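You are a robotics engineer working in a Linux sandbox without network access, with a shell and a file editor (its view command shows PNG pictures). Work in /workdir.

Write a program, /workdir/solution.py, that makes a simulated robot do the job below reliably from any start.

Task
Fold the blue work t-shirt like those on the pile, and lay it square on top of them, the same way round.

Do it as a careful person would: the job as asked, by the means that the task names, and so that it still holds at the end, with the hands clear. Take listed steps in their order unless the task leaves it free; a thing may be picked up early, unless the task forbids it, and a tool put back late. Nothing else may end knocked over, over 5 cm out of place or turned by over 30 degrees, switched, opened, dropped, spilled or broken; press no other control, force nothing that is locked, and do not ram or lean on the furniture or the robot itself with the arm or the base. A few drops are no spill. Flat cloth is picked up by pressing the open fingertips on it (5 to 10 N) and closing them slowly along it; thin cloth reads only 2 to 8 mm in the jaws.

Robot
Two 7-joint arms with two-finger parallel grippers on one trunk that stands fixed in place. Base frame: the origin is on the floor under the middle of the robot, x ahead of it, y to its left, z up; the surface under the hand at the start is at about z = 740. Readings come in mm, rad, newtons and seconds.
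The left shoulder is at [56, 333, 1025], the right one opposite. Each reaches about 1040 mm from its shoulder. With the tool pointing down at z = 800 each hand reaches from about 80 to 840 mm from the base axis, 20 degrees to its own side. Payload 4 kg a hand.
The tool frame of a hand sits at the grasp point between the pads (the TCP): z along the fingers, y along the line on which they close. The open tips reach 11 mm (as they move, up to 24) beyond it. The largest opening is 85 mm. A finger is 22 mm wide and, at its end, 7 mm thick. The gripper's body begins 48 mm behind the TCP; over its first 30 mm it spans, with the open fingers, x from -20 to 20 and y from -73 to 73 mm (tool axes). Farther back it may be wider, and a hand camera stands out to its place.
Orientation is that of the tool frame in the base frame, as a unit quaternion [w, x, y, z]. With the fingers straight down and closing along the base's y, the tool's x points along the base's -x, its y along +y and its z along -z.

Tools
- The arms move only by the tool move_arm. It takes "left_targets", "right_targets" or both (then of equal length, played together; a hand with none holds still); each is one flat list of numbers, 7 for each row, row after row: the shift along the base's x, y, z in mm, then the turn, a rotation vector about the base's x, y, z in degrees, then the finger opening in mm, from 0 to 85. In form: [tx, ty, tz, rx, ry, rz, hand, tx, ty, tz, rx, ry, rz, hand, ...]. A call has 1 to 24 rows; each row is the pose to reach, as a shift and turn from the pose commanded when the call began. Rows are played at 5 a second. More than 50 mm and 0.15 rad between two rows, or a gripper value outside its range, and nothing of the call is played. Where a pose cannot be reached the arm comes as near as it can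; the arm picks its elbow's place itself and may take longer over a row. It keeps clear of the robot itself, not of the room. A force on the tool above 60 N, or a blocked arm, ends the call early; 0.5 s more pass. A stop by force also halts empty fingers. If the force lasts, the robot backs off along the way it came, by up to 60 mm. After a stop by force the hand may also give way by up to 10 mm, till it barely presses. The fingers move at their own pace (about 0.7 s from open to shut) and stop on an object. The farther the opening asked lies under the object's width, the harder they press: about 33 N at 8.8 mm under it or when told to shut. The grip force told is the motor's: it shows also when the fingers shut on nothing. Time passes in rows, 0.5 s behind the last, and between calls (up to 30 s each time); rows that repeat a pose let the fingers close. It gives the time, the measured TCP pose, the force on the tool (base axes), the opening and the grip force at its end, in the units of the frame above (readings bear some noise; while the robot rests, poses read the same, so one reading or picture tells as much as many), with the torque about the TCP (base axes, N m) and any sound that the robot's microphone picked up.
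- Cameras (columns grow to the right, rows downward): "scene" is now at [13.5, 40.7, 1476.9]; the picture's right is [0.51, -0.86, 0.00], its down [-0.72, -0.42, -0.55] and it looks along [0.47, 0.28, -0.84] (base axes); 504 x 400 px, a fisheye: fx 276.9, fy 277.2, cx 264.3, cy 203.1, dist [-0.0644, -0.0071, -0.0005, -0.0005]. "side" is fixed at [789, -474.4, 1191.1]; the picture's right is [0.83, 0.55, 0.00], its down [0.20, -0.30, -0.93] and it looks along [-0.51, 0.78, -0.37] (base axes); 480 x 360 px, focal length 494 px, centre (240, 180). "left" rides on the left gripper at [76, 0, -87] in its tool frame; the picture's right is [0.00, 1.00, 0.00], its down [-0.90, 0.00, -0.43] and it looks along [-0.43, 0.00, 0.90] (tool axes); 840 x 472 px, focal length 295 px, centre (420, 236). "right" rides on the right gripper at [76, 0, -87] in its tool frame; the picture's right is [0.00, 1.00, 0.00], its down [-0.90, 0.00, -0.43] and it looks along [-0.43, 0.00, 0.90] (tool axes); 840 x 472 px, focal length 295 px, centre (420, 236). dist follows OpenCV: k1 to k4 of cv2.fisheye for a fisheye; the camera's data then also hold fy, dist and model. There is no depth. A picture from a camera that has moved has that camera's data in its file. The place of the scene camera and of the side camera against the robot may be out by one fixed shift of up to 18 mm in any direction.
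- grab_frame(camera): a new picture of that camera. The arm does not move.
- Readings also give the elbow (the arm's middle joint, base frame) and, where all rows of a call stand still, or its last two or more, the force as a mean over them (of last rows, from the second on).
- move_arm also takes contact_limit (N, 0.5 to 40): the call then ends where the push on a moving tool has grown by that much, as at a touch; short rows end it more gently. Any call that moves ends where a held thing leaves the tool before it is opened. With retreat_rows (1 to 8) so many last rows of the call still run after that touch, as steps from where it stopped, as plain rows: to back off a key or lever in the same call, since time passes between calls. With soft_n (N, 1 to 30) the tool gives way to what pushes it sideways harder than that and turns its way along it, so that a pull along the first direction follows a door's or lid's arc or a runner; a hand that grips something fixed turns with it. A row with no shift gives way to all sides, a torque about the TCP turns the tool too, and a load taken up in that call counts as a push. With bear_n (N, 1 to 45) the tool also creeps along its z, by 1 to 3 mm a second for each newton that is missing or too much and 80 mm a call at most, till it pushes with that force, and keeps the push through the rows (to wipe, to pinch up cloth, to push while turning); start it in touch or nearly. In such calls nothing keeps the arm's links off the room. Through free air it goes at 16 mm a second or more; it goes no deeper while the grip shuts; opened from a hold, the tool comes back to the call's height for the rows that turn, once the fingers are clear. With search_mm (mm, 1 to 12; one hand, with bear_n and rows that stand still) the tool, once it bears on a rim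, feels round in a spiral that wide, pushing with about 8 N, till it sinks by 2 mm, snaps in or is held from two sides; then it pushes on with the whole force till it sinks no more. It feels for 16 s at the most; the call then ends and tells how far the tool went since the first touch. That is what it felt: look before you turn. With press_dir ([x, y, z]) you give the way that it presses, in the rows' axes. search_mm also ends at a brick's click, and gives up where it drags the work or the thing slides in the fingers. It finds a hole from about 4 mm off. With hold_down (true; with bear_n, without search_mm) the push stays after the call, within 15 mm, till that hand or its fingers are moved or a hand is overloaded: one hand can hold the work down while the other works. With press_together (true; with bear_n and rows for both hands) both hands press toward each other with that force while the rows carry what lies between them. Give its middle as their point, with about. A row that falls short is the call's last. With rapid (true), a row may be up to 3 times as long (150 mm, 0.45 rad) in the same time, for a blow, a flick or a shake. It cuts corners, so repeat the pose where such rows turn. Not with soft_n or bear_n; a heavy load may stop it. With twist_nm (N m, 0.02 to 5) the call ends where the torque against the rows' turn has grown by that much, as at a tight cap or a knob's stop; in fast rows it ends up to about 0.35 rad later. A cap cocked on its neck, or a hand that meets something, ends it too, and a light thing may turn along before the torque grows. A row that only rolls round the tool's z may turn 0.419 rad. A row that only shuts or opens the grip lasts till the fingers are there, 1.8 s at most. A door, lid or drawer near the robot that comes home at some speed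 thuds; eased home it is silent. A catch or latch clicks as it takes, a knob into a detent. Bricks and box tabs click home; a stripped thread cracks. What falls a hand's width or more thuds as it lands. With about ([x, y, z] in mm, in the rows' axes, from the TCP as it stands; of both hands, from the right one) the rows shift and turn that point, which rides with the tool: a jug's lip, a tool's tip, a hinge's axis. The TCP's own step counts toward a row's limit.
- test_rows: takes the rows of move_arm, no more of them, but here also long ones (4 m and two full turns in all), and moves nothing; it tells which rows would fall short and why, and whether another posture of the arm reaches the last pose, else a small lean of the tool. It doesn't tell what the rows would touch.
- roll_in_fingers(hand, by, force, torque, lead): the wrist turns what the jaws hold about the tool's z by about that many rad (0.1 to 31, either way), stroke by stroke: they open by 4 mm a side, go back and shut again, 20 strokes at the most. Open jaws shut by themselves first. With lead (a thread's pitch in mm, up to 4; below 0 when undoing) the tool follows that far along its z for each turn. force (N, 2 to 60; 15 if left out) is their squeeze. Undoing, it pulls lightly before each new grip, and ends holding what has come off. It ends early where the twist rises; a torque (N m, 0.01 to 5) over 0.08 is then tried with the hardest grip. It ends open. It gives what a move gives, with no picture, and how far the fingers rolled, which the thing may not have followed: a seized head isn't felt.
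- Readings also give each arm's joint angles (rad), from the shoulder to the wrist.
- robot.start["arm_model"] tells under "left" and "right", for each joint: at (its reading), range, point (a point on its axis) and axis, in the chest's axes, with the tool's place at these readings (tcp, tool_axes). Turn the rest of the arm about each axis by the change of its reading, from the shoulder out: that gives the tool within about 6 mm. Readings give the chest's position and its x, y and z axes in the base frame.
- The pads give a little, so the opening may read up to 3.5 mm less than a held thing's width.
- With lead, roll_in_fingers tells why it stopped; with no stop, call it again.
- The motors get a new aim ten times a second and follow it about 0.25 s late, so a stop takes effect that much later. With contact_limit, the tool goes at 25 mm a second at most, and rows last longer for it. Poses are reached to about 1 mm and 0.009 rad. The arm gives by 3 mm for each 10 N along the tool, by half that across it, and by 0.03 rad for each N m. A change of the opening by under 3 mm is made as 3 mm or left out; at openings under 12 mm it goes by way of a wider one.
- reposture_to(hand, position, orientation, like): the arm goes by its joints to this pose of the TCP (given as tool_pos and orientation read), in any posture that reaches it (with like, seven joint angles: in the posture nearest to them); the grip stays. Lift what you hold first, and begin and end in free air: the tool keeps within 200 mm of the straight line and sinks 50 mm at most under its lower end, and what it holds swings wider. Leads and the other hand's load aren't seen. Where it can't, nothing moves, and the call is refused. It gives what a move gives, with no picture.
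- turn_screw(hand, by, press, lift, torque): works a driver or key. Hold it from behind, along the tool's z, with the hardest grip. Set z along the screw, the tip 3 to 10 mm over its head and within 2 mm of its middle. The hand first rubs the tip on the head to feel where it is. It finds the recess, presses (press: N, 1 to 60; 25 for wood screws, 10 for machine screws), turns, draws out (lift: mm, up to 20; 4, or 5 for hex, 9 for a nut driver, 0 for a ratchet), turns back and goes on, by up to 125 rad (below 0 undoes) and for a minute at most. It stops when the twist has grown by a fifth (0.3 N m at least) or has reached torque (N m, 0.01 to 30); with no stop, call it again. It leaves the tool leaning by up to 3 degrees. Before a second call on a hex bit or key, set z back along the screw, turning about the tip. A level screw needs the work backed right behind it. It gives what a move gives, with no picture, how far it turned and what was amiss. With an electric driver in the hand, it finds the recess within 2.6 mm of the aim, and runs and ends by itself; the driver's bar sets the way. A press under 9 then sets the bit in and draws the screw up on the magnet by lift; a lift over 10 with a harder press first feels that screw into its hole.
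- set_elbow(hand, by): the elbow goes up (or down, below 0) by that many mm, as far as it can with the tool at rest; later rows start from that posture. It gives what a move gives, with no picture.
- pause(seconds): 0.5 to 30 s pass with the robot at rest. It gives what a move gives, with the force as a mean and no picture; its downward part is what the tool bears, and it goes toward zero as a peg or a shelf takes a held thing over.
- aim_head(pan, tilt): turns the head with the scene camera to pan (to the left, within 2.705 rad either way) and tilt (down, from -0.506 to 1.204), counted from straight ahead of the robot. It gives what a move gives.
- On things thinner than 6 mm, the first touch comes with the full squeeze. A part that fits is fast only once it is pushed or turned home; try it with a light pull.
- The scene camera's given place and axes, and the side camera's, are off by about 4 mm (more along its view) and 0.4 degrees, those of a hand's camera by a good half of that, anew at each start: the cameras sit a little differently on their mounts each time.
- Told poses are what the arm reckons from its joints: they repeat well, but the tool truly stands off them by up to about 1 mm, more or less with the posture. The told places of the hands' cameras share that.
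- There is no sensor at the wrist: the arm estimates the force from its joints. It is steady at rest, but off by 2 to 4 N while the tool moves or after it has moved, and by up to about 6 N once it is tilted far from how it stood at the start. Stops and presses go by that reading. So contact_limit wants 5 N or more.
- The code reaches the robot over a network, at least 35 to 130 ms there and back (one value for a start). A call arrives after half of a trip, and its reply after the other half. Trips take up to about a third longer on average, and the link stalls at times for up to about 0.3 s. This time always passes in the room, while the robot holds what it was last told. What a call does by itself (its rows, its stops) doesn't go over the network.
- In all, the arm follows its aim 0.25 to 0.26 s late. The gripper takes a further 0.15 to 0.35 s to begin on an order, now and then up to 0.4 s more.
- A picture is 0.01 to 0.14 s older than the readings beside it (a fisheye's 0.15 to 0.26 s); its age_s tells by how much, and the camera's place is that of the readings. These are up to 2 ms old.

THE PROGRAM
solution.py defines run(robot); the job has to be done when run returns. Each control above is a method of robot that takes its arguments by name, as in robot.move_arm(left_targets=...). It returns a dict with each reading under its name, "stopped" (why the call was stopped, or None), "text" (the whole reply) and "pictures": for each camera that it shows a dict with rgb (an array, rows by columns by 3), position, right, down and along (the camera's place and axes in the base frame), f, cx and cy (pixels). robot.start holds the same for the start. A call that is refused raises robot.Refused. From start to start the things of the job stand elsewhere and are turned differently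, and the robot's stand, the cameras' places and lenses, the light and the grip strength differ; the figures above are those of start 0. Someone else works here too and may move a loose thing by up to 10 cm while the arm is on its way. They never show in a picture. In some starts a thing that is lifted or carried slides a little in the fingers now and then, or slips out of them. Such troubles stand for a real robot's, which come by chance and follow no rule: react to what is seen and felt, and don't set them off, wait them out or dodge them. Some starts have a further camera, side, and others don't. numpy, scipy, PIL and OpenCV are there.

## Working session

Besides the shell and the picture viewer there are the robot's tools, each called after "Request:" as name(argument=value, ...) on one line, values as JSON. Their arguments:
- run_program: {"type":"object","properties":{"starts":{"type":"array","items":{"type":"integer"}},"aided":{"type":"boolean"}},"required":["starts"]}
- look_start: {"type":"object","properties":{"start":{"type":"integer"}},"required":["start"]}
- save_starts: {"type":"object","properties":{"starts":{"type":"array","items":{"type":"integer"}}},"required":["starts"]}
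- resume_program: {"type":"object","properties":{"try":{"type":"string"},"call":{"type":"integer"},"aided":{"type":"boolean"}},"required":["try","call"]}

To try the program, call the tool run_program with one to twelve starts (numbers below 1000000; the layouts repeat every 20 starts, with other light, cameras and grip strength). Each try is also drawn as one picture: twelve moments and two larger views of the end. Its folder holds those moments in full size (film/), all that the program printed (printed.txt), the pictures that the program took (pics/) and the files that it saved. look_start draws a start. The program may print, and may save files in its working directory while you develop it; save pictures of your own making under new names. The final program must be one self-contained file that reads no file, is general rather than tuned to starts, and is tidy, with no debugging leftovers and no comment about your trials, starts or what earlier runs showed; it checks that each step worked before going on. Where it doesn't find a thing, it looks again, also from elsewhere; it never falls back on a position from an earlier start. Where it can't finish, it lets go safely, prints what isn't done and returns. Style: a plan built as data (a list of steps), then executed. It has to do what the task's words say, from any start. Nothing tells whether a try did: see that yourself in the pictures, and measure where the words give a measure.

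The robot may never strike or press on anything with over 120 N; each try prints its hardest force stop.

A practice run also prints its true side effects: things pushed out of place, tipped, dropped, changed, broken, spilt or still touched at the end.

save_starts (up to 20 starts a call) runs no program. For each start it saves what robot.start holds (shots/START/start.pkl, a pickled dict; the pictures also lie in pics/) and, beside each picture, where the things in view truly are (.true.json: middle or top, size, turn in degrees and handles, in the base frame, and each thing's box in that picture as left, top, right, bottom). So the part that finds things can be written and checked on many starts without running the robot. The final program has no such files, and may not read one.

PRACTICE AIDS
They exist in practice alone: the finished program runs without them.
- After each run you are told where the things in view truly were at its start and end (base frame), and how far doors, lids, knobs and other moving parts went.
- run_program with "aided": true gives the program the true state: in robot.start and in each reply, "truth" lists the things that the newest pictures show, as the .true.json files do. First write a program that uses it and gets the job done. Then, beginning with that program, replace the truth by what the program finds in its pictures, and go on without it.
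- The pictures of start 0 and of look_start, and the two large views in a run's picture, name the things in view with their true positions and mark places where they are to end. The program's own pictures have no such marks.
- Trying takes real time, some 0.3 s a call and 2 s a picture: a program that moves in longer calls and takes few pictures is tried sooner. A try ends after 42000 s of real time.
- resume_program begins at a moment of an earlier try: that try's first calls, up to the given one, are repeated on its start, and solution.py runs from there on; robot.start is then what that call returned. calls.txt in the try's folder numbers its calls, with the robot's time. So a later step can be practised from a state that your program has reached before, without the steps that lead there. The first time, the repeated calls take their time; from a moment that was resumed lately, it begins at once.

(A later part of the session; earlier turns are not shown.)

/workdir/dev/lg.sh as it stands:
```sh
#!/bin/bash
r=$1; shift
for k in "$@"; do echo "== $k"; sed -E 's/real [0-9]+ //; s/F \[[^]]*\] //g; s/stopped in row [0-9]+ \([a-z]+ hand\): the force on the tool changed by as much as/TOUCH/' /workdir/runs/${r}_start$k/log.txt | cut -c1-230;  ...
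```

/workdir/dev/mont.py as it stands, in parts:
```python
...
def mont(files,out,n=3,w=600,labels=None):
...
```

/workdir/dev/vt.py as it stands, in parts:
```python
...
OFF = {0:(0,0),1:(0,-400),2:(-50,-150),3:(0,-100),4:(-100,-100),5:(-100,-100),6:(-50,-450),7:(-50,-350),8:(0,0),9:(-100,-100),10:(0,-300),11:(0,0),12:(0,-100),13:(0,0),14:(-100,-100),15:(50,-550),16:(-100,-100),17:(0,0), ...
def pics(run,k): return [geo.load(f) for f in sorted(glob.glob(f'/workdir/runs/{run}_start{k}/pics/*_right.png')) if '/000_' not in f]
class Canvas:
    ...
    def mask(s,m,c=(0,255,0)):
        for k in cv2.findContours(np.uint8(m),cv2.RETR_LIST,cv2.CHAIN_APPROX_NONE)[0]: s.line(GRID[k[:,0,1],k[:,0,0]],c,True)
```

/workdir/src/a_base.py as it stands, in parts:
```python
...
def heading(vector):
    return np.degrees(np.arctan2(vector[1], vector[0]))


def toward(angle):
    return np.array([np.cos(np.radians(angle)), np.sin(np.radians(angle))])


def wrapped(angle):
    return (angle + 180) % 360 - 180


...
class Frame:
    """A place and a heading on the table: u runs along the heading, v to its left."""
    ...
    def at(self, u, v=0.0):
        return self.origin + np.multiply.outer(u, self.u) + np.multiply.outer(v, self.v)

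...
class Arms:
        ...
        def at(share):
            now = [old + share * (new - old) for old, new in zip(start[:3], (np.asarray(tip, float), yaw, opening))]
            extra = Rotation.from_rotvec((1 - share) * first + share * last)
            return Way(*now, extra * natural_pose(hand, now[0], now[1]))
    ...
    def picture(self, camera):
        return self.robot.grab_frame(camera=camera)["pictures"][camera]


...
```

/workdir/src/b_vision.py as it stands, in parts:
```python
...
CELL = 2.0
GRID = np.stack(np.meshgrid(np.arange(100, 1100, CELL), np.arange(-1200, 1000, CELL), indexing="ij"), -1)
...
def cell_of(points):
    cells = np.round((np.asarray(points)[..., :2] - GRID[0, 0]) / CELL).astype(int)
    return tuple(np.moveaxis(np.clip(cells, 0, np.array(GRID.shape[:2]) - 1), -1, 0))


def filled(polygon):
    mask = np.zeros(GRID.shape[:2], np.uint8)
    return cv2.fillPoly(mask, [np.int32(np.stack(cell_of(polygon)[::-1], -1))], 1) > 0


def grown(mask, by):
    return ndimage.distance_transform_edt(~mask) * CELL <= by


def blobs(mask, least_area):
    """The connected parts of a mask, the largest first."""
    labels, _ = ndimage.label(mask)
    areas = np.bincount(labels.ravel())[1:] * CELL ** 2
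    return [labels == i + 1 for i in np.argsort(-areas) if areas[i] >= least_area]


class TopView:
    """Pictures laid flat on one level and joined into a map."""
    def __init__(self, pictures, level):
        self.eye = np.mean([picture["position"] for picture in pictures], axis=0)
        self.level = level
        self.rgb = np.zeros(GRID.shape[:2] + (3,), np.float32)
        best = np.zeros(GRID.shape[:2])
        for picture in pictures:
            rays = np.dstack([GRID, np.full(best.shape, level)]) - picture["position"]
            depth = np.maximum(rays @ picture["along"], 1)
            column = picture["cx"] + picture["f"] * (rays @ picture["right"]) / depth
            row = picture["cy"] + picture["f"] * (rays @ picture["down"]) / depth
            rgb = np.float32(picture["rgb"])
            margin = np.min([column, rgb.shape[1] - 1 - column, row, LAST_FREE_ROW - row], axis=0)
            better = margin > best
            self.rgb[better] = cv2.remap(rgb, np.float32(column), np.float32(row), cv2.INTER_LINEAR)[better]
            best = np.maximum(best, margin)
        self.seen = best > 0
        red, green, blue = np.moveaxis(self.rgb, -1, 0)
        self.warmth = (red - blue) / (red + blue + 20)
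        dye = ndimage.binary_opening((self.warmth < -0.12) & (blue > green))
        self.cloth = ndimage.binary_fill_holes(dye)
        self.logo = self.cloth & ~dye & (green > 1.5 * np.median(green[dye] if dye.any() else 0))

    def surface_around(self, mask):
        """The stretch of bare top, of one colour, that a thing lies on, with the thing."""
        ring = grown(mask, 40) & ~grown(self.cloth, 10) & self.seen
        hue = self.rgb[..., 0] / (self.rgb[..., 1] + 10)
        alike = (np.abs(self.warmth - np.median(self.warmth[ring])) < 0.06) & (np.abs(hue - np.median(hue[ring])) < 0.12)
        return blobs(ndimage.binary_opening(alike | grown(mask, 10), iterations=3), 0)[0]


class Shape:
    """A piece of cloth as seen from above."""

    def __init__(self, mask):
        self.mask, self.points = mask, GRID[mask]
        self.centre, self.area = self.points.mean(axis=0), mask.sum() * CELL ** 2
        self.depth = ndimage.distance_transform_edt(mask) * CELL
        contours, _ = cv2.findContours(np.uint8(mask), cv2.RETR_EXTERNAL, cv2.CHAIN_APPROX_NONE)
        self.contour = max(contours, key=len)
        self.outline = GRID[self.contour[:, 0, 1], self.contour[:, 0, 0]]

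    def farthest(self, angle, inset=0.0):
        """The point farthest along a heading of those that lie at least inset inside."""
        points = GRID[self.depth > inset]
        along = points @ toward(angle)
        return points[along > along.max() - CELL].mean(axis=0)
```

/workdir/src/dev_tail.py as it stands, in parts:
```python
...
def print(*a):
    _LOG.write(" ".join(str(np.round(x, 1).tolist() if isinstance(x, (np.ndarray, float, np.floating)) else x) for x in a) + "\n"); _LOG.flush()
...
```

View /workdir/v/m.png

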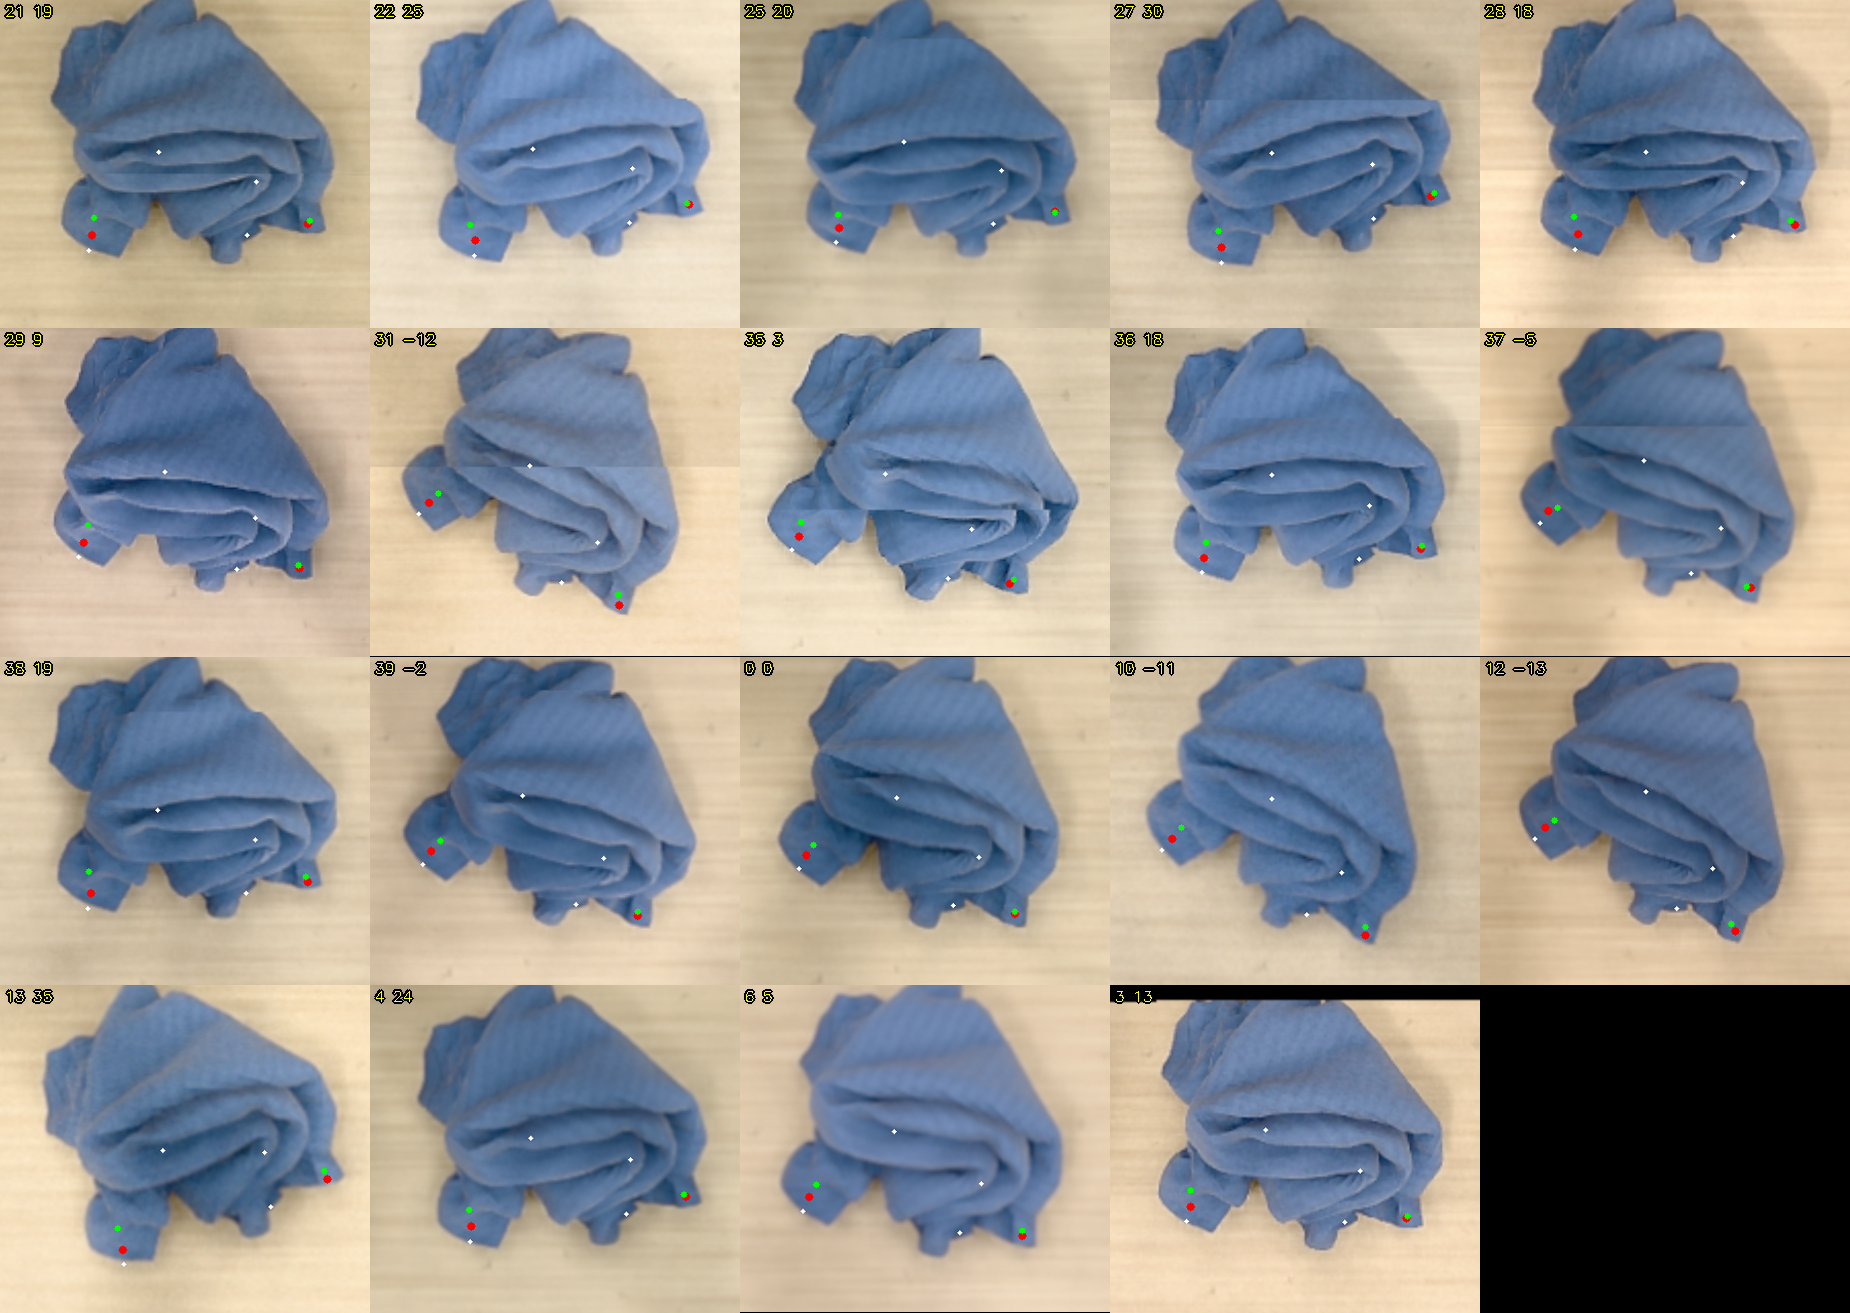

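```bash
cd /workdir; for k in 0 10 4; do bash dev/lg.sh 014 $k | grep -v truth | grep -A1 -B1 "fingers" | grep -v "^--" | cut -c1-150 | head -40; done
```

```text
8 [touch] t 29.8 TOUCH  | l [515, 165, 744] w 40.0 g 0.4 | r [459, -37, 743] w 40.0 g 0.0
9 [fingers] t 31.9  | l [516, 164, 745] w 4.1 g 33.0 | r [458, -36, 744] w 3.2 g 32.9
10 [wheel] t 36.6  | l [604, 253, 746] w 4.1 g 33.0 | r [380, 177, 745] w 3.2 g 32.6
11 [fingers] t 38.0  | l [604, 253, 745] w 40.0 g 0.0 | r [380, 177, 745] w 40.5 g 0.1
12 [change] t 41.5  | l [346, 410, 877] w 40.0 g 0.0 | r [639, 20, 878] w 40.5 g 0.1
16 [touch] t 49.7 TOUCH w | l [381, 175, 743] w 40.0 g 0.0 | r [605, 248, 746] w 40.5 g 0.5
17 [fingers] t 55.2  | l [381, 175, 744] w 3.6 g 10.7 | r [607, 249, 747] w 4.8 g 33.2
18 [part] t 60.3  | l [370, 270, 948] w 3.6 g 10.2 | r [612, 95, 945] w 4.3 g 32.7
20 [lay1] t 69.0  | l [679, 353, 828] w 3.6 g 10.1 | r [679, -89, 766] w 4.3 g 32.5
21 [fingers] t 70.3  | l [679, 353, 828] w 39.6 g 0.1 | r [679, -90, 764] w 40.5 g 0.1
22 [view] t 74.5  | l [330, 601, 1147] w 39.6 g 0.0 | r [365, 120, 1204] w 84.8 g 0.0
26 [touch] t 81.7 TOUCH  | l [366, 311, 744] w 33.6 g 0.1 | r [369, -92, 744] w 34.0 g 0.2
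27 [fingers] t 87.2  | l [367, 311, 745] w 4.8 g 8.6 | r [368, -91, 745] w 2.0 g 32.1
28 [lift] t 91.4  | l [314, 330, 1412] w 4.3 g 8.3 | r [314, -87, 1413] w 2.0 g 32.0
31 [zlay] t 99.0  | l [426, 329, 756] w 4.3 g 8.3 | r [427, -87, 757] w 2.0 g 32.2
32 [fingers] t 100.4  | l [426, 329, 756] w 32.3 g 0.1 | r [427, -87, 757] w 32.1 g 0.1
33 [up] t 101.5  | l [426, 330, 846] w 32.3 g 0.0 | r [427, -88, 847] w 32.1 g 0.0
38 [touch] t 111.3 TOUCH  | l [487, 330, 748] w 32.3 g 0.3 | r [482, -98, 752] w 34.4 g 0.1
39 [fingers] t 113.8  | l [489, 330, 748] w 4.3 g 32.7 | r [483, -99, 748] w 2.4 g 32.8
40 [fold] t 116.8  | l [484, 180, 758] w 4.3 g 32.5 | r [483, -99, 748] w 2.4 g 33.2
41 [fingers] t 118.2  | l [484, 180, 757] w 32.3 g 0.1 | r [483, -99, 748] w 2.4 g 32.8
42 [up] t 119.9  | l [484, 331, 877] w 32.3 g 0.0 | r [483, -99, 748] w 2.4 g 33.0
43 [fold] t 122.9  | l [484, 329, 877] w 32.3 g 0.1 | r [484, 69, 759] w 2.4 g 32.9
44 [fingers] t 124.0  | l [484, 329, 877] w 32.3 g 0.0 | r [483, 68, 758] w 32.3 g 0.1
45 [up] t 125.8  | l [484, 330, 877] w 32.3 g 0.0 | r [483, -82, 878] w 32.3 g 0.1
50 [touch] t 135.9 TOUCH  | l [636, 285, 745] w 32.3 g 0.1 | r [637, -65, 741] w 34.0 g 0.0
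51 [fingers] t 137.9  | l [637, 285, 743] w 0.0 g 24.4 | r [637, -65, 742] w 0.0 g 25.0
52 [fold] t 139.6  | l [636, 231, 756] w 0.0 g 23.8 | r [637, -65, 742] w 0.0 g 25.1
53 [fingers] t 141.7  | l [636, 230, 756] w 32.1 g 0.0 | r [637, -65, 742] w 0.0 g 24.4
54 [up] t 143.5  | l [636, 380, 875] w 32.1 g 0.0 | r [637, -65, 742] w 0.0 g 25.4
55 [fold] t 145.9  | l [636, 381, 875] w 32.1 g 0.1 | r [637, 41, 756] w 0.0 g 24.7
56 [fingers] t 147.2  | l [636, 381, 875] w 32.1 g 0.1 | r [637, 41, 756] w 32.1 g 0.2
57 [up] t 149.0  | l [636, 381, 875] w 32.1 g 0.0 | r [637, -109, 876] w 32.1 g 0.2
62 [touch] t 161.0 TOUCH  | l [641, 259, 745] w 44.8 g 0.0 | r [645, -45, 746] w 44.4 g 0.1
63 [fingers] t 163.2  | l [641, 259, 745] w 1.5 g 32.3 | r [645, -44, 746] w 2.0 g 33.0
64 [carry] t 169.3  | l [667, -200, 1129] w 1.5 g 32.0 | r [667, -505, 1132] w 2.0 g 33.1
67 [lay] t 174.2  | l [318, -200, 788] w 1.5 g 31.7 | r [317, -504, 791] w 2.4 g 32.7
68 [fingers] t 175.5  | l [317, -200, 788] w 40.5 g 0.0 | r [317, -504, 790] w 40.5 g 0.0
69 [up] t 177.3  | l [318, -200, 878] w 40.5 g 0.2 | r [318, -505, 879] w 40.5 g 0.1
8 [touch] t 30.1 TOUCH  | l [523, -58, 742] w 40.0 g 0.2 | r [428, -246, 742] w 40.0 g 0.1
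9 [fingers] t 32.3  | l [523, -60, 743] w 4.0 g 27.7 | r [429, -245, 744] w 3.5 g 27.5
10 [wheel] t 36.8  | l [628, -2, 744] w 4.0 g 28.3 | r [391, -4, 746] w 3.5 g 27.4
11 [fingers] t 38.4  | l [627, -2, 743] w 40.0 g 0.0 | r [391, -4, 745] w 40.5 g 0.1
12 [change] t 41.3  | l [432, 229, 876] w 40.0 g 0.1 | r [586, -235, 877] w 40.5 g 0.0
16 [touch] t 49.3 TOUCH w | l [390, -5, 742] w 40.0 g 0.0 | r [627, -9, 746] w 40.5 g 0.1
17 [fingers] t 54.9  | l [392, -6, 743] w 4.0 g 7.8 | r [628, -7, 746] w 4.8 g 28.0
18 [part] t 58.5  | l [411, 88, 947] w 3.5 g 7.4 | r [585, -155, 946] w 4.4 g 27.8
20 [lay1] t 66.4  | l [679, 53, 827] w 3.5 g 7.9 | r [679, -390, 766] w 4.4 g 27.8
21 [fingers] t 68.5  | l [679, 53, 828] w 40.0 g 0.0 | r [679, -389, 766] w 40.0 g 0.0
22 [view] t 72.7  | l [400, 321, 1046] w 39.6 g 0.1 | r [365, -180, 1205] w 85.1 g 0.0
26 [touch] t 80.0 TOUCH  | l [360, 35, 743] w 34.1 g 0.5 | r [368, -387, 744] w 34.3 g 0.0
27 [fingers] t 85.7  | l [360, 35, 743] w 5.3 g 3.3 | r [368, -387, 745] w 2.9 g 5.3
28 [lift] t 89.9  | l [314, 30, 1413] w 4.8 g 3.4 | r [314, -386, 1413] w 2.4 g 4.7
31 [zlay] t 97.6  | l [427, 31, 758] w 4.8 g 2.9 | r [426, -386, 758] w 2.4 g 4.8
32 [fingers] t 98.9  | l [427, 30, 757] w 31.7 g 0.0 | r [426, -386, 758] w 32.3 g 0.2
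33 [up] t 100.0  | l [427, 30, 847] w 31.7 g 0.1 | r [426, -387, 848] w 32.3 g 0.0
38 [touch] t 110.2 TOUCH  | l [444, 51, 750] w 34.8 g 0.6 | r [406, -366, 747] w 34.3 g 0.0
39 [fingers] t 115.9  | l [445, 51, 748] w 2.0 g 27.9 | r [407, -365, 748] w 5.9 g 13.4
40 [fold] t 119.1  | l [426, -152, 759] w 2.0 g 27.9 | r [407, -365, 748] w 5.9 g 13.1
41 [fingers] t 120.5  | l [426, -151, 758] w 31.9 g 0.0 | r [407, -365, 748] w 5.9 g 14.2
42 [up] t 122.4  | l [426, -1, 878] w 31.9 g 0.0 | r [407, -365, 748] w 5.9 g 12.9
43 [fold] t 124.8  | l [426, -1, 878] w 31.9 g 0.0 | r [414, -273, 758] w 5.3 g 27.9
44 [fingers] t 125.9  | l [426, -1, 878] w 31.9 g 0.1 | r [414, -273, 757] w 31.9 g 0.0
45 [up] t 128.5  | l [426, -1, 878] w 31.9 g 0.1 | r [414, -422, 877] w 31.9 g 0.1
50 [touch] t 139.5 TOUCH  | l [639, -68, 749] w 34.8 g 0.0 | r [611, -356, 743] w 34.1 g 0.1
51 [fingers] t 141.6  | l [639, -69, 747] w 2.0 g 27.5 | r [610, -357, 744] w 0.0 g 23.0
52 [fold] t 143.4  | l [638, -71, 757] w 2.0 g 28.1 | r [610, -357, 744] w 0.0 g 22.5
53 [fingers] t 144.9  | l [638, -71, 757] w 31.9 g 0.0 | r [610, -357, 744] w 0.0 g 22.4
54 [up] t 147.5  | l [638, 79, 877] w 31.9 g 0.1 | r [610, -357, 744] w 0.0 g 21.8
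55 [fold] t 149.1  | l [638, 79, 877] w 31.9 g 0.2 | r [614, -321, 756] w 0.0 g 22.5
56 [fingers] t 150.4  | l [638, 79, 877] w 31.9 g 0.0 | r [614, -322, 757] w 31.9 g 0.1
57 [up] t 152.3  | l [638, 79, 877] w 31.9 g 0.1 | r [614, -471, 877] w 31.9 g 0.1
69 [touch] t 182.9 TOUCH  | l [648, -70, 749] w 44.4 g 0.0 | r [628, -340, 744] w 43.6 g 0.5
70 [fingers] t 188.5  | l [648, -71, 747] w 0.0 g 15.1 | r [629, -340, 744] w 0.0 g 20.1
71 [carry] t 194.7  | l [668, -463, 1164] w 0.0 g 14.8 | r [667, -735, 1164] w 0.0 g 20.2
74 [lay] t 200.5  | l [318, -464, 789] w 0.0 g 15.3 | r [317, -735, 789] w 0.0 g 20.3
75 [fingers] t 201.8  | l [318, -464, 789] w 40.0 g 0.0 | r [318, -735, 789] w 40.0 g 0.1
76 [up] t 203.0  | l [318, -463, 878] w 40.0 g 0.1 | r [318, -736, 880] w 40.0 g 0.0
8 [touch] t 31.2 TOUCH  | l [331, 68, 745] w 40.0 g 0.2 | r [361, -139, 744] w 40.0 g 0.5
9 [fingers] t 36.8  | l [332, 67, 746] w 4.8 g 9.1 | r [361, -139, 744] w 3.6 g 34.4
10 [wheel] t 40.9  | l [487, 126, 747] w 4.4 g 8.7 | r [253, 86, 747] w 3.2 g 33.9
11 [fingers] t 43.1  | l [486, 126, 748] w 40.4 g 0.1 | r [253, 85, 746] w 40.4 g 0.0
12 [change] t 46.6  | l [255, 321, 878] w 40.4 g 0.0 | r [484, -109, 878] w 40.4 g 0.1
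16 [touch] t 55.5 TOUCH w | l [254, 84, 743] w 40.4 g 0.1 | r [487, 120, 744] w 40.4 g 0.2
17 [fingers] t 57.2  | l [254, 84, 744] w 3.2 g 33.9 | r [487, 122, 745] w 5.6 g 33.6
18 [part] t 61.1  | l [258, 179, 948] w 3.2 g 33.8 | r [471, -32, 946] w 5.2 g 33.8
20 [lay1] t 68.5  | l [581, 252, 828] w 3.2 g 34.0 | r [580, -191, 766] w 5.2 g 34.1
21 [fingers] t 69.8  | l [579, 253, 827] w 40.0 g 0.0 | r [580, -191, 765] w 40.0 g 0.1
22 [view] t 73.9  | l [330, 600, 1147] w 40.0 g 0.0 | r [266, 19, 1205] w 84.8 g 0.1
26 [touch] t 81.3 TOUCH  | l [271, 216, 745] w 34.1 g 0.4 | r [286, -199, 744] w 34.5 g 0.0
27 [fingers] t 86.8  | l [271, 215, 746] w 5.6 g 8.8 | r [286, -199, 745] w 2.3 g 33.9
28 [lift] t 91.4  | l [215, 230, 1413] w 4.8 g 5.8 | r [215, -187, 1413] w 2.3 g 33.8
31 [zlay] t 99.5  | l [326, 231, 758] w 4.8 g 4.7 | r [327, -188, 757] w 2.3 g 33.7
32 [fingers] t 101.6  | l [326, 231, 758] w 31.6 g 0.1 | r [327, -187, 758] w 32.4 g 0.0
33 [up] t 102.8  | l [326, 231, 848] w 31.6 g 0.1 | r [327, -187, 847] w 32.4 g 0.0
38 [touch] t 113.0 TOUCH  | l [547, 245, 748] w 34.8 g 0.4 | r [372, 239, 748] w 34.1 g 0.3
39 [fingers] t 115.3  | l [547, 244, 747] w 2.9 g 33.7 | r [372, 239, 749] w 2.3 g 33.9
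40 [fold] t 118.3  | l [548, 79, 757] w 2.3 g 33.5 | r [372, 82, 758] w 2.3 g 33.7
41 [fingers] t 119.7  | l [548, 79, 757] w 31.6 g 0.1 | r [372, 81, 758] w 32.4 g 0.0
42 [up] t 121.7  | l [548, 229, 877] w 31.6 g 0.0 | r [371, -69, 877] w 32.4 g 0.1
47 [touch] t 146.5 TOUCH  | l [378, -178, 749] w 33.1 g 0.3 | r [552, -180, 746] w 33.1 g 0.6
48 [fingers] t 152.0  | l [378, -178, 749] w 5.6 g 4.5 | r [552, -179, 746] w 4.4 g 33.9
49 [fold] t 155.0  | l [375, -23, 758] w 2.0 g 34.0 | r [550, -21, 758] w 4.4 g 33.7
50 [fingers] t 156.4  | l [374, -23, 757] w 32.0 g 0.1 | r [549, -21, 757] w 32.4 g 0.1
51 [up] t 158.3  | l [374, 127, 878] w 32.0 g 0.2 | r [549, -171, 877] w 32.4 g 0.1
56 [touch] t 170.4 TOUCH  | l [560, 120, 753] w 42.8 g 0.3 | r [559, -75, 749] w 43.9 g 0.6
57 [fingers] t 172.3  | l [560, 120, 753] w 2.0 g 33.8 | r [560, -76, 750] w 4.4 g 33.7
58 [carry] t 178.5  | l [568, -355, 1151] w 2.0 g 33.9 | r [566, -550, 1149] w 4.4 g 34.1
61 [lay] t 183.3  | l [220, -355, 794] w 2.3 g 33.7 | r [219, -551, 792] w 5.2 g 34.1
62 [fingers] t 185.7  | l [221, -356, 795] w 40.0 g 0.1 | r [220, -551, 794] w 39.6 g 0.0
63 [up] t 187.4  | l [218, -354, 878] w 40.0 g 0.1 | r [216, -550, 878] w 39.6 g 0.0
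```

```bash
cd /workdir; bash dev/lg.sh 015 4 | cut -c1-200; bash dev/lg.sh 012 4 | cut -c1-200; bash dev/lg.sh 013 15 | cut -c1-200; ls runs/015_start4/film runs/012_start4/pics
```

```text
== 4
1 [down] t 121.3  | l [300, 301, 1075] w 32.0 g 0.0 | r [551, -81, 761] w 85.2 g 0.1
2 [touch] t 123.4 TOUCH  | l [300, 301, 1075] w 32.0 g 0.1 | r [551, -80, 734] w 85.2 g 0.2
3 [slide] t 125.9  | l [300, 301, 1075] w 32.0 g 0.2 | r [331, -21, 734] w 85.2 g 0.1
4 [go] t 127.8  | l [300, 301, 1075] w 32.0 g 0.0 | r [331, -20, 831] w 85.2 g 0.1
5 [view] t 130.2  | l [281, 460, 1100] w 32.0 g 0.1 | r [280, 1, 1208] w 85.2 g 0.1
   truth {'centre': [463, -24, 755], 'top_z': 804, 'own_corners': [[538, -48, 746], [592, 40, 795], [551, 12, 753], [495, -199, 741]], 'lies_open': 0.3, 'neck': [649, -35, 742]}
[472.07849961 -30.19675174] 178.4448568026707 [569.6217166   62.19004829] [ 344.54633257 -121.76938068]
7 [down] t 135.6  | l [570, 62, 760] w 85.2 g 0.2 | r [344, -121, 758] w 85.2 g 0.1
8 [touch] t 137.5 TOUCH w | l [570, 61, 738] w 85.2 g 0.2 | r [344, -121, 758] w 85.2 g 0.1
9 [touch] t 139.3 TOUCH  | l [570, 62, 738] w 85.2 g 0.4 | r [344, -121, 737] w 85.5 g 0.5
10 [spin] t 142.3  | l [348, 110, 736] w 86.1 g 0.7 | r [531, -119, 735] w 86.5 g 1.3
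11 [up] t 143.4  | l [348, 109, 825] w 85.2 g 0.0 | r [531, -118, 823] w 85.2 g 0.1
12 [view] t 147.9  | l [281, 460, 1099] w 85.2 g 0.0 | r [279, 1, 1208] w 85.2 g 0.1
   truth {'centre': [436, 1, 754], 'top_z': 804, 'own_corners': [[467, 75, 745], [382, 143, 775], [401, 92, 753], [614, 13, 741]], 'lies_open': 0.31, 'neck': [460, 180, 742]}
[445.00427317   5.7784166 ] -94.91947923279201 [547.80109904  92.2816685 ] [ 339.63477773 -110.61432128]
14 [down] t 153.3  | l [548, 91, 758] w 85.2 g 0.0 | r [339, -110, 759] w 85.2 g 0.1
15 [touch] t 155.3 TOUCH w | l [548, 90, 734] w 85.2 g 0.0 | r [339, -110, 759] w 85.2 g 0.0
16 [touch] t 157.2 TOUCH  | l [548, 91, 734] w 85.2 g 0.1 | r [339, -110, 738] w 85.2 g 0.7
17 [spin] t 159.6  | l [426, 141, 733] w 85.2 g 0.8 | r [488, -141, 737] w 85.5 g 0.2
   SHORT left 81.2 [3.058, -0.822, 2.41, 1.998, 0.874, 0.667, -3.065] ['left hand out of reach, approached as far as the arm can: row 1 (row 1: joint 1, 7 at its end (1 is at the shoulder); short by 8
   SHORT right 73.4 [0.354, 0.737, -0.093, 1.773, 0.113, 0.632, -1.717] ['left hand out of reach, approached as far as the arm can: row 1 (row 1: joint 1, 7 at its end (1 is at the shoulder); short by
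18 [up] t 160.3  | l [426, 143, 742] w 85.2 g 0.0 | r [490, -141, 753] w 85.2 g 0.1
   SHORT left 465.3 [3.06, -0.684, 2.433, 1.962, 0.632, 0.73, -3.06] ['left hand out of reach, approached as far as the arm can: row 2 (row 2: joint 1, 7 at its end (1 is at the shoulder); short by 9.
   SHORT right 476.2 [0.297, 0.649, -0.173, 1.726, 0.148, 0.782, -1.534] ['left hand out of reach, approached as far as the arm can: row 2 (row 2: joint 1, 7 at its end (1 is at the shoulder); short b
19 [view] t 161.4  | l [427, 143, 793] w 85.2 g 0.1 | r [490, -141, 806] w 85.2 g 0.2
   truth {'centre': [444, -2, 754], 'top_z': 804, 'own_corners': [[398, 65, 745], [296, 33, 777], [349, 19, 753], [527, 154, 741]], 'lies_open': 0.31, 'neck': [304, 120, 742]}
   pile [398.0, -447.0, 749.0] -91.0 0
   pile [381.0, -452.0, 769.0] -89.0 0
== 4
[down] t 120.7  | l [300, 301, 1097] w 32.0 g 0.0 | r [550, -79, 782] w 85.2 g 0.1
[touch] t 122.9 TOUCH  | l [300, 301, 1097] w 32.0 g 0.1 | r [551, -80, 756] w 85.2 g 0.2
[slide] t 125.8  | l [300, 301, 1097] w 32.0 g 0.2 | r [331, -20, 756] w 85.2 g 0.1
[up] t 127.1  | l [300, 301, 1097] w 32.0 g 0.0 | r [331, -20, 854] w 85.2 g 0.2
[view] t 129.7  | l [281, 379, 1100] w 32.0 g 0.1 | r [329, -100, 1229] w 85.2 g 0.1
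   truth {'centre': [463, -24, 755], 'top_z': 804, 'own_corners': [[538, -47, 746], [589, 42, 794], [551, 13, 753], [496, -199, 741]], 'lies_open': 0.3, 'neck': [649, -33, 742]}
[down] t 132.9  | l [281, 379, 1100] w 32.0 g 0.1 | r [462, -22, 780] w 85.2 g 0.1
[touch] t 134.9 TOUCH  | l [281, 379, 1100] w 32.0 g 0.0 | r [463, -23, 756] w 85.2 g 0.4
[twist] t 140.1  | l [280, 379, 1100] w 32.0 g 0.0 | r [464, -23, 755] w 86.5 g 2.0
[up] t 141.6  | l [281, 379, 1100] w 32.0 g 0.0 | r [463, -24, 852] w 85.2 g 0.0
[view] t 146.2  | l [281, 379, 1100] w 32.0 g 0.1 | r [328, -100, 1227] w 85.2 g 0.2
   truth {'centre': [460, -12, 756], 'top_z': 804, 'own_corners': [[391, -35, 747], [398, -142, 787], [424, -83, 751], [314, 72, 741]], 'lies_open': 0.26, 'neck': [335, -124, 763]}
[down] t 151.6  | l [478, 184, 786] w 45.2 g 0.1 | r [656, -17, 783] w 43.2 g 0.1
[touch] t 153.3 TOUCH w | l [478, 185, 768] w 45.6 g 0.1 | r [656, -17, 783] w 43.2 g 0.1
[touch] t 154.8 TOUCH  | l [478, 185, 769] w 45.6 g 0.1 | r [656, -16, 772] w 43.6 g 0.3
[fingers] t 156.6  | l [478, 184, 768] w 2.0 g 30.6 | r [656, -16, 774] w 3.2 g 34.1
[carry] t 161.2  | l [559, -103, 1163] w 2.0 g 29.8 | r [560, -378, 1160] w 2.9 g 33.6
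[lay] t 165.7  | l [215, -103, 810] w 2.0 g 31.2 | r [217, -378, 810] w 2.9 g 34.4
[fingers] t 168.6  | l [215, -103, 810] w 40.0 g 0.0 | r [217, -379, 813] w 40.4 g 0.0
[up] t 169.6  | l [215, -103, 900] w 40.0 g 0.0 | r [215, -377, 897] w 40.0 g 0.1
[view] t 173.5  | l [280, 380, 1098] w 40.0 g 0.0 | r [329, -300, 1226] w 84.8 g 0.1
   truth {'centre': [370, -254, 772], 'top_z': 821, 'own_corners': [[442, -111, 741], [465, -406, 803], [466, -340, 785], [459, -55, 759]], 'lies_open': 0.34, 'neck': [559, -302, 746]}
[down] t 177.1  | l [280, 380, 1098] w 40.0 g 0.0 | r [369, -350, 816] w 85.2 g 0.0
[touch] t 178.7 TOUCH  | l [280, 380, 1098] w 40.0 g 0.1 | r [370, -350, 802] w 85.2 g 1.0
[slide] t 181.5  | l [280, 380, 1098] w 40.0 g 0.0 | r [370, -556, 797] w 85.2 g 0.4
[up] t 182.6  | l [280, 380, 1098] w 40.0 g 0.2 | r [369, -556, 897] w 85.2 g 0.1
[view] t 186.4  | l [280, 380, 1098] w 40.0 g 0.1 | r [330, -400, 1230] w 84.8 g 0.0
   truth {'centre': [370, -353, 780], 'top_z': 827, 'own_corners': [[441, -173, 742], [475, -487, 787], [458, -427, 800], [427, -114, 756]], 'lies_open': 0.35, 'neck': [544, -432, 781]}
== 15
1 [post] t 9.2  | l [542, -33, 1041] w 85.1 g 0.0 | r [468, -590, 996] w 85.1 g 0.1
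2 [view] t 11.6  | l [542, -33, 1041] w 85.1 g 0.0 | r [420, -783, 1210] w 85.1 g 0.0
   truth {'centre': [611, -512, 777], 'top_z': 848, 'own_corners': [[508, -539, 742], [610, -478, 742], [536, -387, 741], [556, -562, 741]], 'lies_open': 0.14, 'neck': [732, -425, 742]}
4 [above] t 15.9  | l [542, -33, 1041] w 85.1 g 0.1 | r [530, -1058, 790] w 85.1 g 0.1
5 [in] t 17.8 TOUCH  | l [542, -33, 1041] w 85.1 g 0.0 | r [530, -1058, 770] w 85.1 g 0.0
6 [push] t 20.5  | l [542, -33, 1041] w 85.1 g 0.0 | r [529, -970, 771] w 85.1 g 0.1
7 [out] t 22.2  | l [542, -33, 1041] w 85.1 g 0.1 | r [529, -976, 881] w 85.1 g 0.0
8 [view] t 26.1  | l [542, -33, 1041] w 85.1 g 0.1 | r [421, -783, 1210] w 85.1 g 0.1
   truth {'centre': [611, -512, 777], 'top_z': 848, 'own_corners': [[508, -539, 742], [610, -478, 742], [536, -387, 741], [556, -562, 741]], 'lies_open': 0.14, 'neck': [732, -425, 742]}
10 [above] t 31.1  | l [542, -33, 1041] w 85.1 g 0.1 | r [530, -655, 791] w 85.1 g 0.0
11 [in] t 33.8  | l [542, -33, 1041] w 85.1 g 0.1 | r [530, -655, 738] w 85.1 g 0.0
12 [push] t 36.1  | l [542, -33, 1041] w 85.1 g 0.1 | r [529, -748, 739] w 85.1 g 0.1
13 [out] t 38.2  | l [542, -33, 1041] w 85.1 g 0.0 | r [530, -740, 848] w 85.1 g 0.0
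14 [view] t 41.8  | l [542, -33, 1041] w 85.1 g 0.1 | r [420, -784, 1210] w 85.1 g 0.0
   truth {'centre': [611, -512, 777], 'top_z': 848, 'own_corners': [[508, -539, 742], [610, -478, 742], [536, -387, 741], [556, -562, 741]], 'lies_open': 0.14, 'neck': [732, -425, 742]}
runs/012_start4/pics:
064_scene.json
064_scene.png
071_right.json
071_right.png
079_right.json
079_right.png
087_scene.json
087_scene.png
088_side.json
088_side.png
094_right.json
094_right.png
101_right.json
101_right.png

runs/015_start4/film:
00_0s.png
01_19s.png
02_37s.png
03_54s.png
04_68s.png
05_81s.png
06_92s.png
07_106s.png
08_117s.png
09_130s.png
10_148s.png
11_162s.png
```

```bash
cd /workdir; python3 - <<'EOF'
s=open('src/b_vision.py').read()
s=s.replace('''        self.eye = np.mean([picture["position"] for picture in pictures], axis=0)
''','''        self.eyes = np.array([picture["position"] for picture in pictures], float)
''')
s=s.replace('''    def surface_around(self, mask):''','''    def hidden_by(self, corners, top):
        """What a block with these corners, standing on the map's level, covers in it."""
        tops = [eye[:2] + (corners - eye[:2]) * (eye[2] - self.level) / (eye[2] - top) for eye in self.eyes]
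        return filled(cv2.convexHull(np.float32(np.vstack([corners, *tops])))[:, 0])

    def surface_around(self, mask):''')
s=s[:s.index('class Shape:')]+'''Box = namedtuple("Box", "frame length width")


class Shape:
    """A piece of cloth as seen from above."""

    def __init__(self, mask):
        self.mask, self.points = mask, GRID[mask]
        self.centre = self.points.mean(axis=0)
        self.depth = ndimage.distance_transform_edt(mask) * CELL

    def farthest(self, angle, inset=0.0):
        """The point farthest along a heading of those that lie at least inset inside."""
        points = GRID[self.depth > inset]
        along = points @ toward(angle)
        return points[along > along.max() - CELL].mean(axis=0)

    def reach(self, origins, direction):
        """How far the cloth goes on from each origin in a direction."""
        inside = self.mask[cell_of(np.asarray(origins)[..., None, :] + np.outer(np.arange(800), direction))]
        return np.argmin(inside, axis=-1).astype(float)

    def corners(self, angle, inset=0.0):
        """The left and the right corner, as seen along a heading, of the end that lies the other way."""
        for _ in range(2):
            left, right = self.farthest(angle + 135), self.farthest(angle - 135)
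            angle = heading(left - right) - 90
        return self.farthest(angle + 135, inset), self.farthest(angle - 135, inset)

    def collar(self, angle):
        """The middle between the two tips of the collar at the end toward a heading, or None."""
        hull = cv2.approxPolyDP(cv2.convexHull(np.float32(self.points)), 3, True)[:, 0]
        gap = ndimage.distance_transform_edt(~self.mask) * CELL
        found = [(a + b) / 2 for a, b in zip(hull, np.roll(hull, -1, axis=0))
                 if 125 < np.linalg.norm(b - a) < 195 and abs(wrapped(heading(b - a) - 90 - angle)) < 25
                 and gap[cell_of((a + b) / 2)] >= 6]
        return max(found, key=lambda point: point @ toward(angle), default=None)

    def box(self, frame):
        """The rectangle of a folded shirt around a rough frame; it takes in the collar's tips."""
        along = np.arange(-100, 101, 10.0)
        for _ in range(3):
            left, right = (self.reach(frame.at(along), side * frame.v) for side in (1, -1))
            front, back = (self.reach(frame.at(0, along), side * frame.u) for side in (1, -1))
            slope = np.mean([np.median(edge[10:] - edge[:-10]) for edge in (left, -right, back)]) / 100
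            front, back, left, right = front.max(), np.median(back), np.median(left), np.median(right)
            frame = Frame(frame.at((front - back) / 2, (left - right) / 2), frame.angle + np.degrees(slope))
        return Box(frame, front + back, left + right)
'''
open('src/b_vision.py','w').write(s)
EOF
cat > /tmp/t3.py <<'EOF'
exec(open('/workdir/dev/vt.py').read())
ims=[]
for k in (21,22,25,27,28,29,31,35,36,37,38,39):
    P=pics('017',k); off=np.array(OFF[k%20])
    v=TopView(P[2:],779); logo=blobs(grown(v.logo,10),2500); c0=GRID[logo[0]].mean(0)
    S=Shape([b for b in blobs(v.cloth,15000) if b[cell_of(c0)]][0]); B=S.box(Frame(c0,0)); col=S.collar(B.frame.angle)
    v=TopView(P[:2],744)
    cs=B.frame.at(np.array([-1,-1,1,1])*(B.length/2+8)+[0,0,12,12],np.array([-1,1,1,-1])*(B.width/2+10))
    hid=v.hidden_by(cs,779); heap=blobs(v.cloth&~hid,15000)[0]; free=v.surface_around(heap)
    H=Shape(free); hc=GRID[heap].mean(0)
    ys=np.arange(-60,61,10.)
    near=hc[0]-np.median(H.reach(Frame(hc,0).at(0,ys),[-1,0])); far=hc[0]+np.median(H.reach(Frame(hc,0).at(0,ys),[1,0]))
    left=hc[1]+np.min(H.reach(Frame((near,hc[1]),0).at(np.arange(50,450,10.)),[0,1]))
    print(k,len(logo),logo[0].sum()*4,np.round(B.frame.origin-off),round(B.frame.angle,1),B.length,B.width,'collar',None if col is None else np.round(col-off),'eye',np.round(P[2]['position'][1]-off[1]),'near far left',np.round([near-off[0],far-off[0],left-off[1]]))
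    dx,dy=off; c=Canvas(v.rgb,200+dx,1100+dx,-600+dy,800+dy,2.2); c.mask(free,(0,0,255)); c.mask(hid); ims.append(c.im)
mont(ims,'/workdir/v/m.png',3,630)
for r,k,i,a in (('008',12,0,0),('008',12,1,0),('008',12,3,0),('008',12,4,0),('012',4,0,0),('015',4,1,90)):
    globals()['LAST_FREE_ROW']=460
    v=TopView(pics(r,k)[i:i+1],744); off=np.array(OFF[k]); m=v.cloth&(GRID[...,1]>-195+off[1]); S=Shape(blobs(m,15000)[0]); print(r,k,i,S.collar(a))
for k in (0,10,12,13,4,6):
    v=TopView(pics('014',k)[1:2],744); off=np.array(OFF[k]); m=v.cloth&(GRID[...,1]>-195+off[1]); S=Shape(blobs(m,15000)[0]); a,b=S.corners(0); print(k,np.round(a-off),np.round(b-off),round(np.linalg.norm(a-b)),np.round(S.corners(0,18)-off).tolist())
EOF
python3 /tmp/t3.py
```

```text
21 1 11836 [ 479. -353.] 0.0 353.0 269.0 collar [ 655. -349.] eye -306.0 near far left [300. 999. 150.]
22 1 11224 [ 481. -349.] 0.8 356.0 274.0 collar [ 657. -343.] eye -287.0 near far left [297. 992. 383.]
25 1 11584 [ 477. -353.] 1.5 356.0 272.0 collar [ 653. -348.] eye -327.0 near far left [296. 989. 230.]
27 1 11532 [ 483. -353.] 0.6 355.0 273.0 collar [ 658. -351.] eye -321.0 near far left [300. 995. 450.]
28 1 12076 [ 481. -348.] 0.0 353.0 275.0 collar [ 657. -344.] eye -258.0 near far left [302. 997. 302.]
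29 1 11832 [ 483. -352.] 1.5 357.0 270.0 collar [ 658. -352.] eye -360.0 near far left [ 305. 1000.  279.]
31 1 12116 [ 482. -349.] 0.4 353.0 272.0 collar [ 657. -346.] eye -314.0 near far left [304. 999. 456.]
35 1 11676 [ 477. -346.] -0.0 354.0 287.0 collar [ 654. -339.] eye -98.0 near far left [298. 975. 459.]
36 1 11292 [ 480. -354.] 1.3 354.0 271.0 collar [ 656. -352.] eye -346.0 near far left [303. 996. 450.]
37 1 12060 [ 476. -348.] 1.0 350.0 268.0 collar [ 649. -345.] eye -321.0 near far left [295. 988. 450.]
38 1 11540 [ 488. -350.] 0.4 350.0 271.0 collar [ 661. -345.] eye -281.0 near far left [308. 999. 451.]
39 1 11776 [ 481. -350.] 0.2 349.0 275.0 collar [ 655. -344.] eye -230.0 near far left [302. 993. 150.]
008 12 0 [916. -56.]
008 12 1 [915. -51.]
008 12 3 [918. -47.]
008 12 4 [919. -46.]
012 4 0 [658. -33.]
015 4 1 [465. 190.]
0 [353. 335.] [ 356. -102.] 438 [[367.0, 324.0], [375.0, -87.0]]
10 [356. 350.] [ 364. -102.] 453 [[371.0, 333.0], [381.0, -87.0]]
12 [352. 348.] [373. -71.] 420 [[369.0, 337.0], [385.0, -57.0]]
13 [361. 316.] [ 387. -119.] 436 [[377.0, 303.0], [401.0, -103.0]]
4 [361. 335.] [ 376. -110.] 446 [[374.0, 321.0], [391.0, -89.0]]
6 [362. 309.] [419. -96.] 409 [[381.0, 297.0], [425.0, -74.0]]
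```

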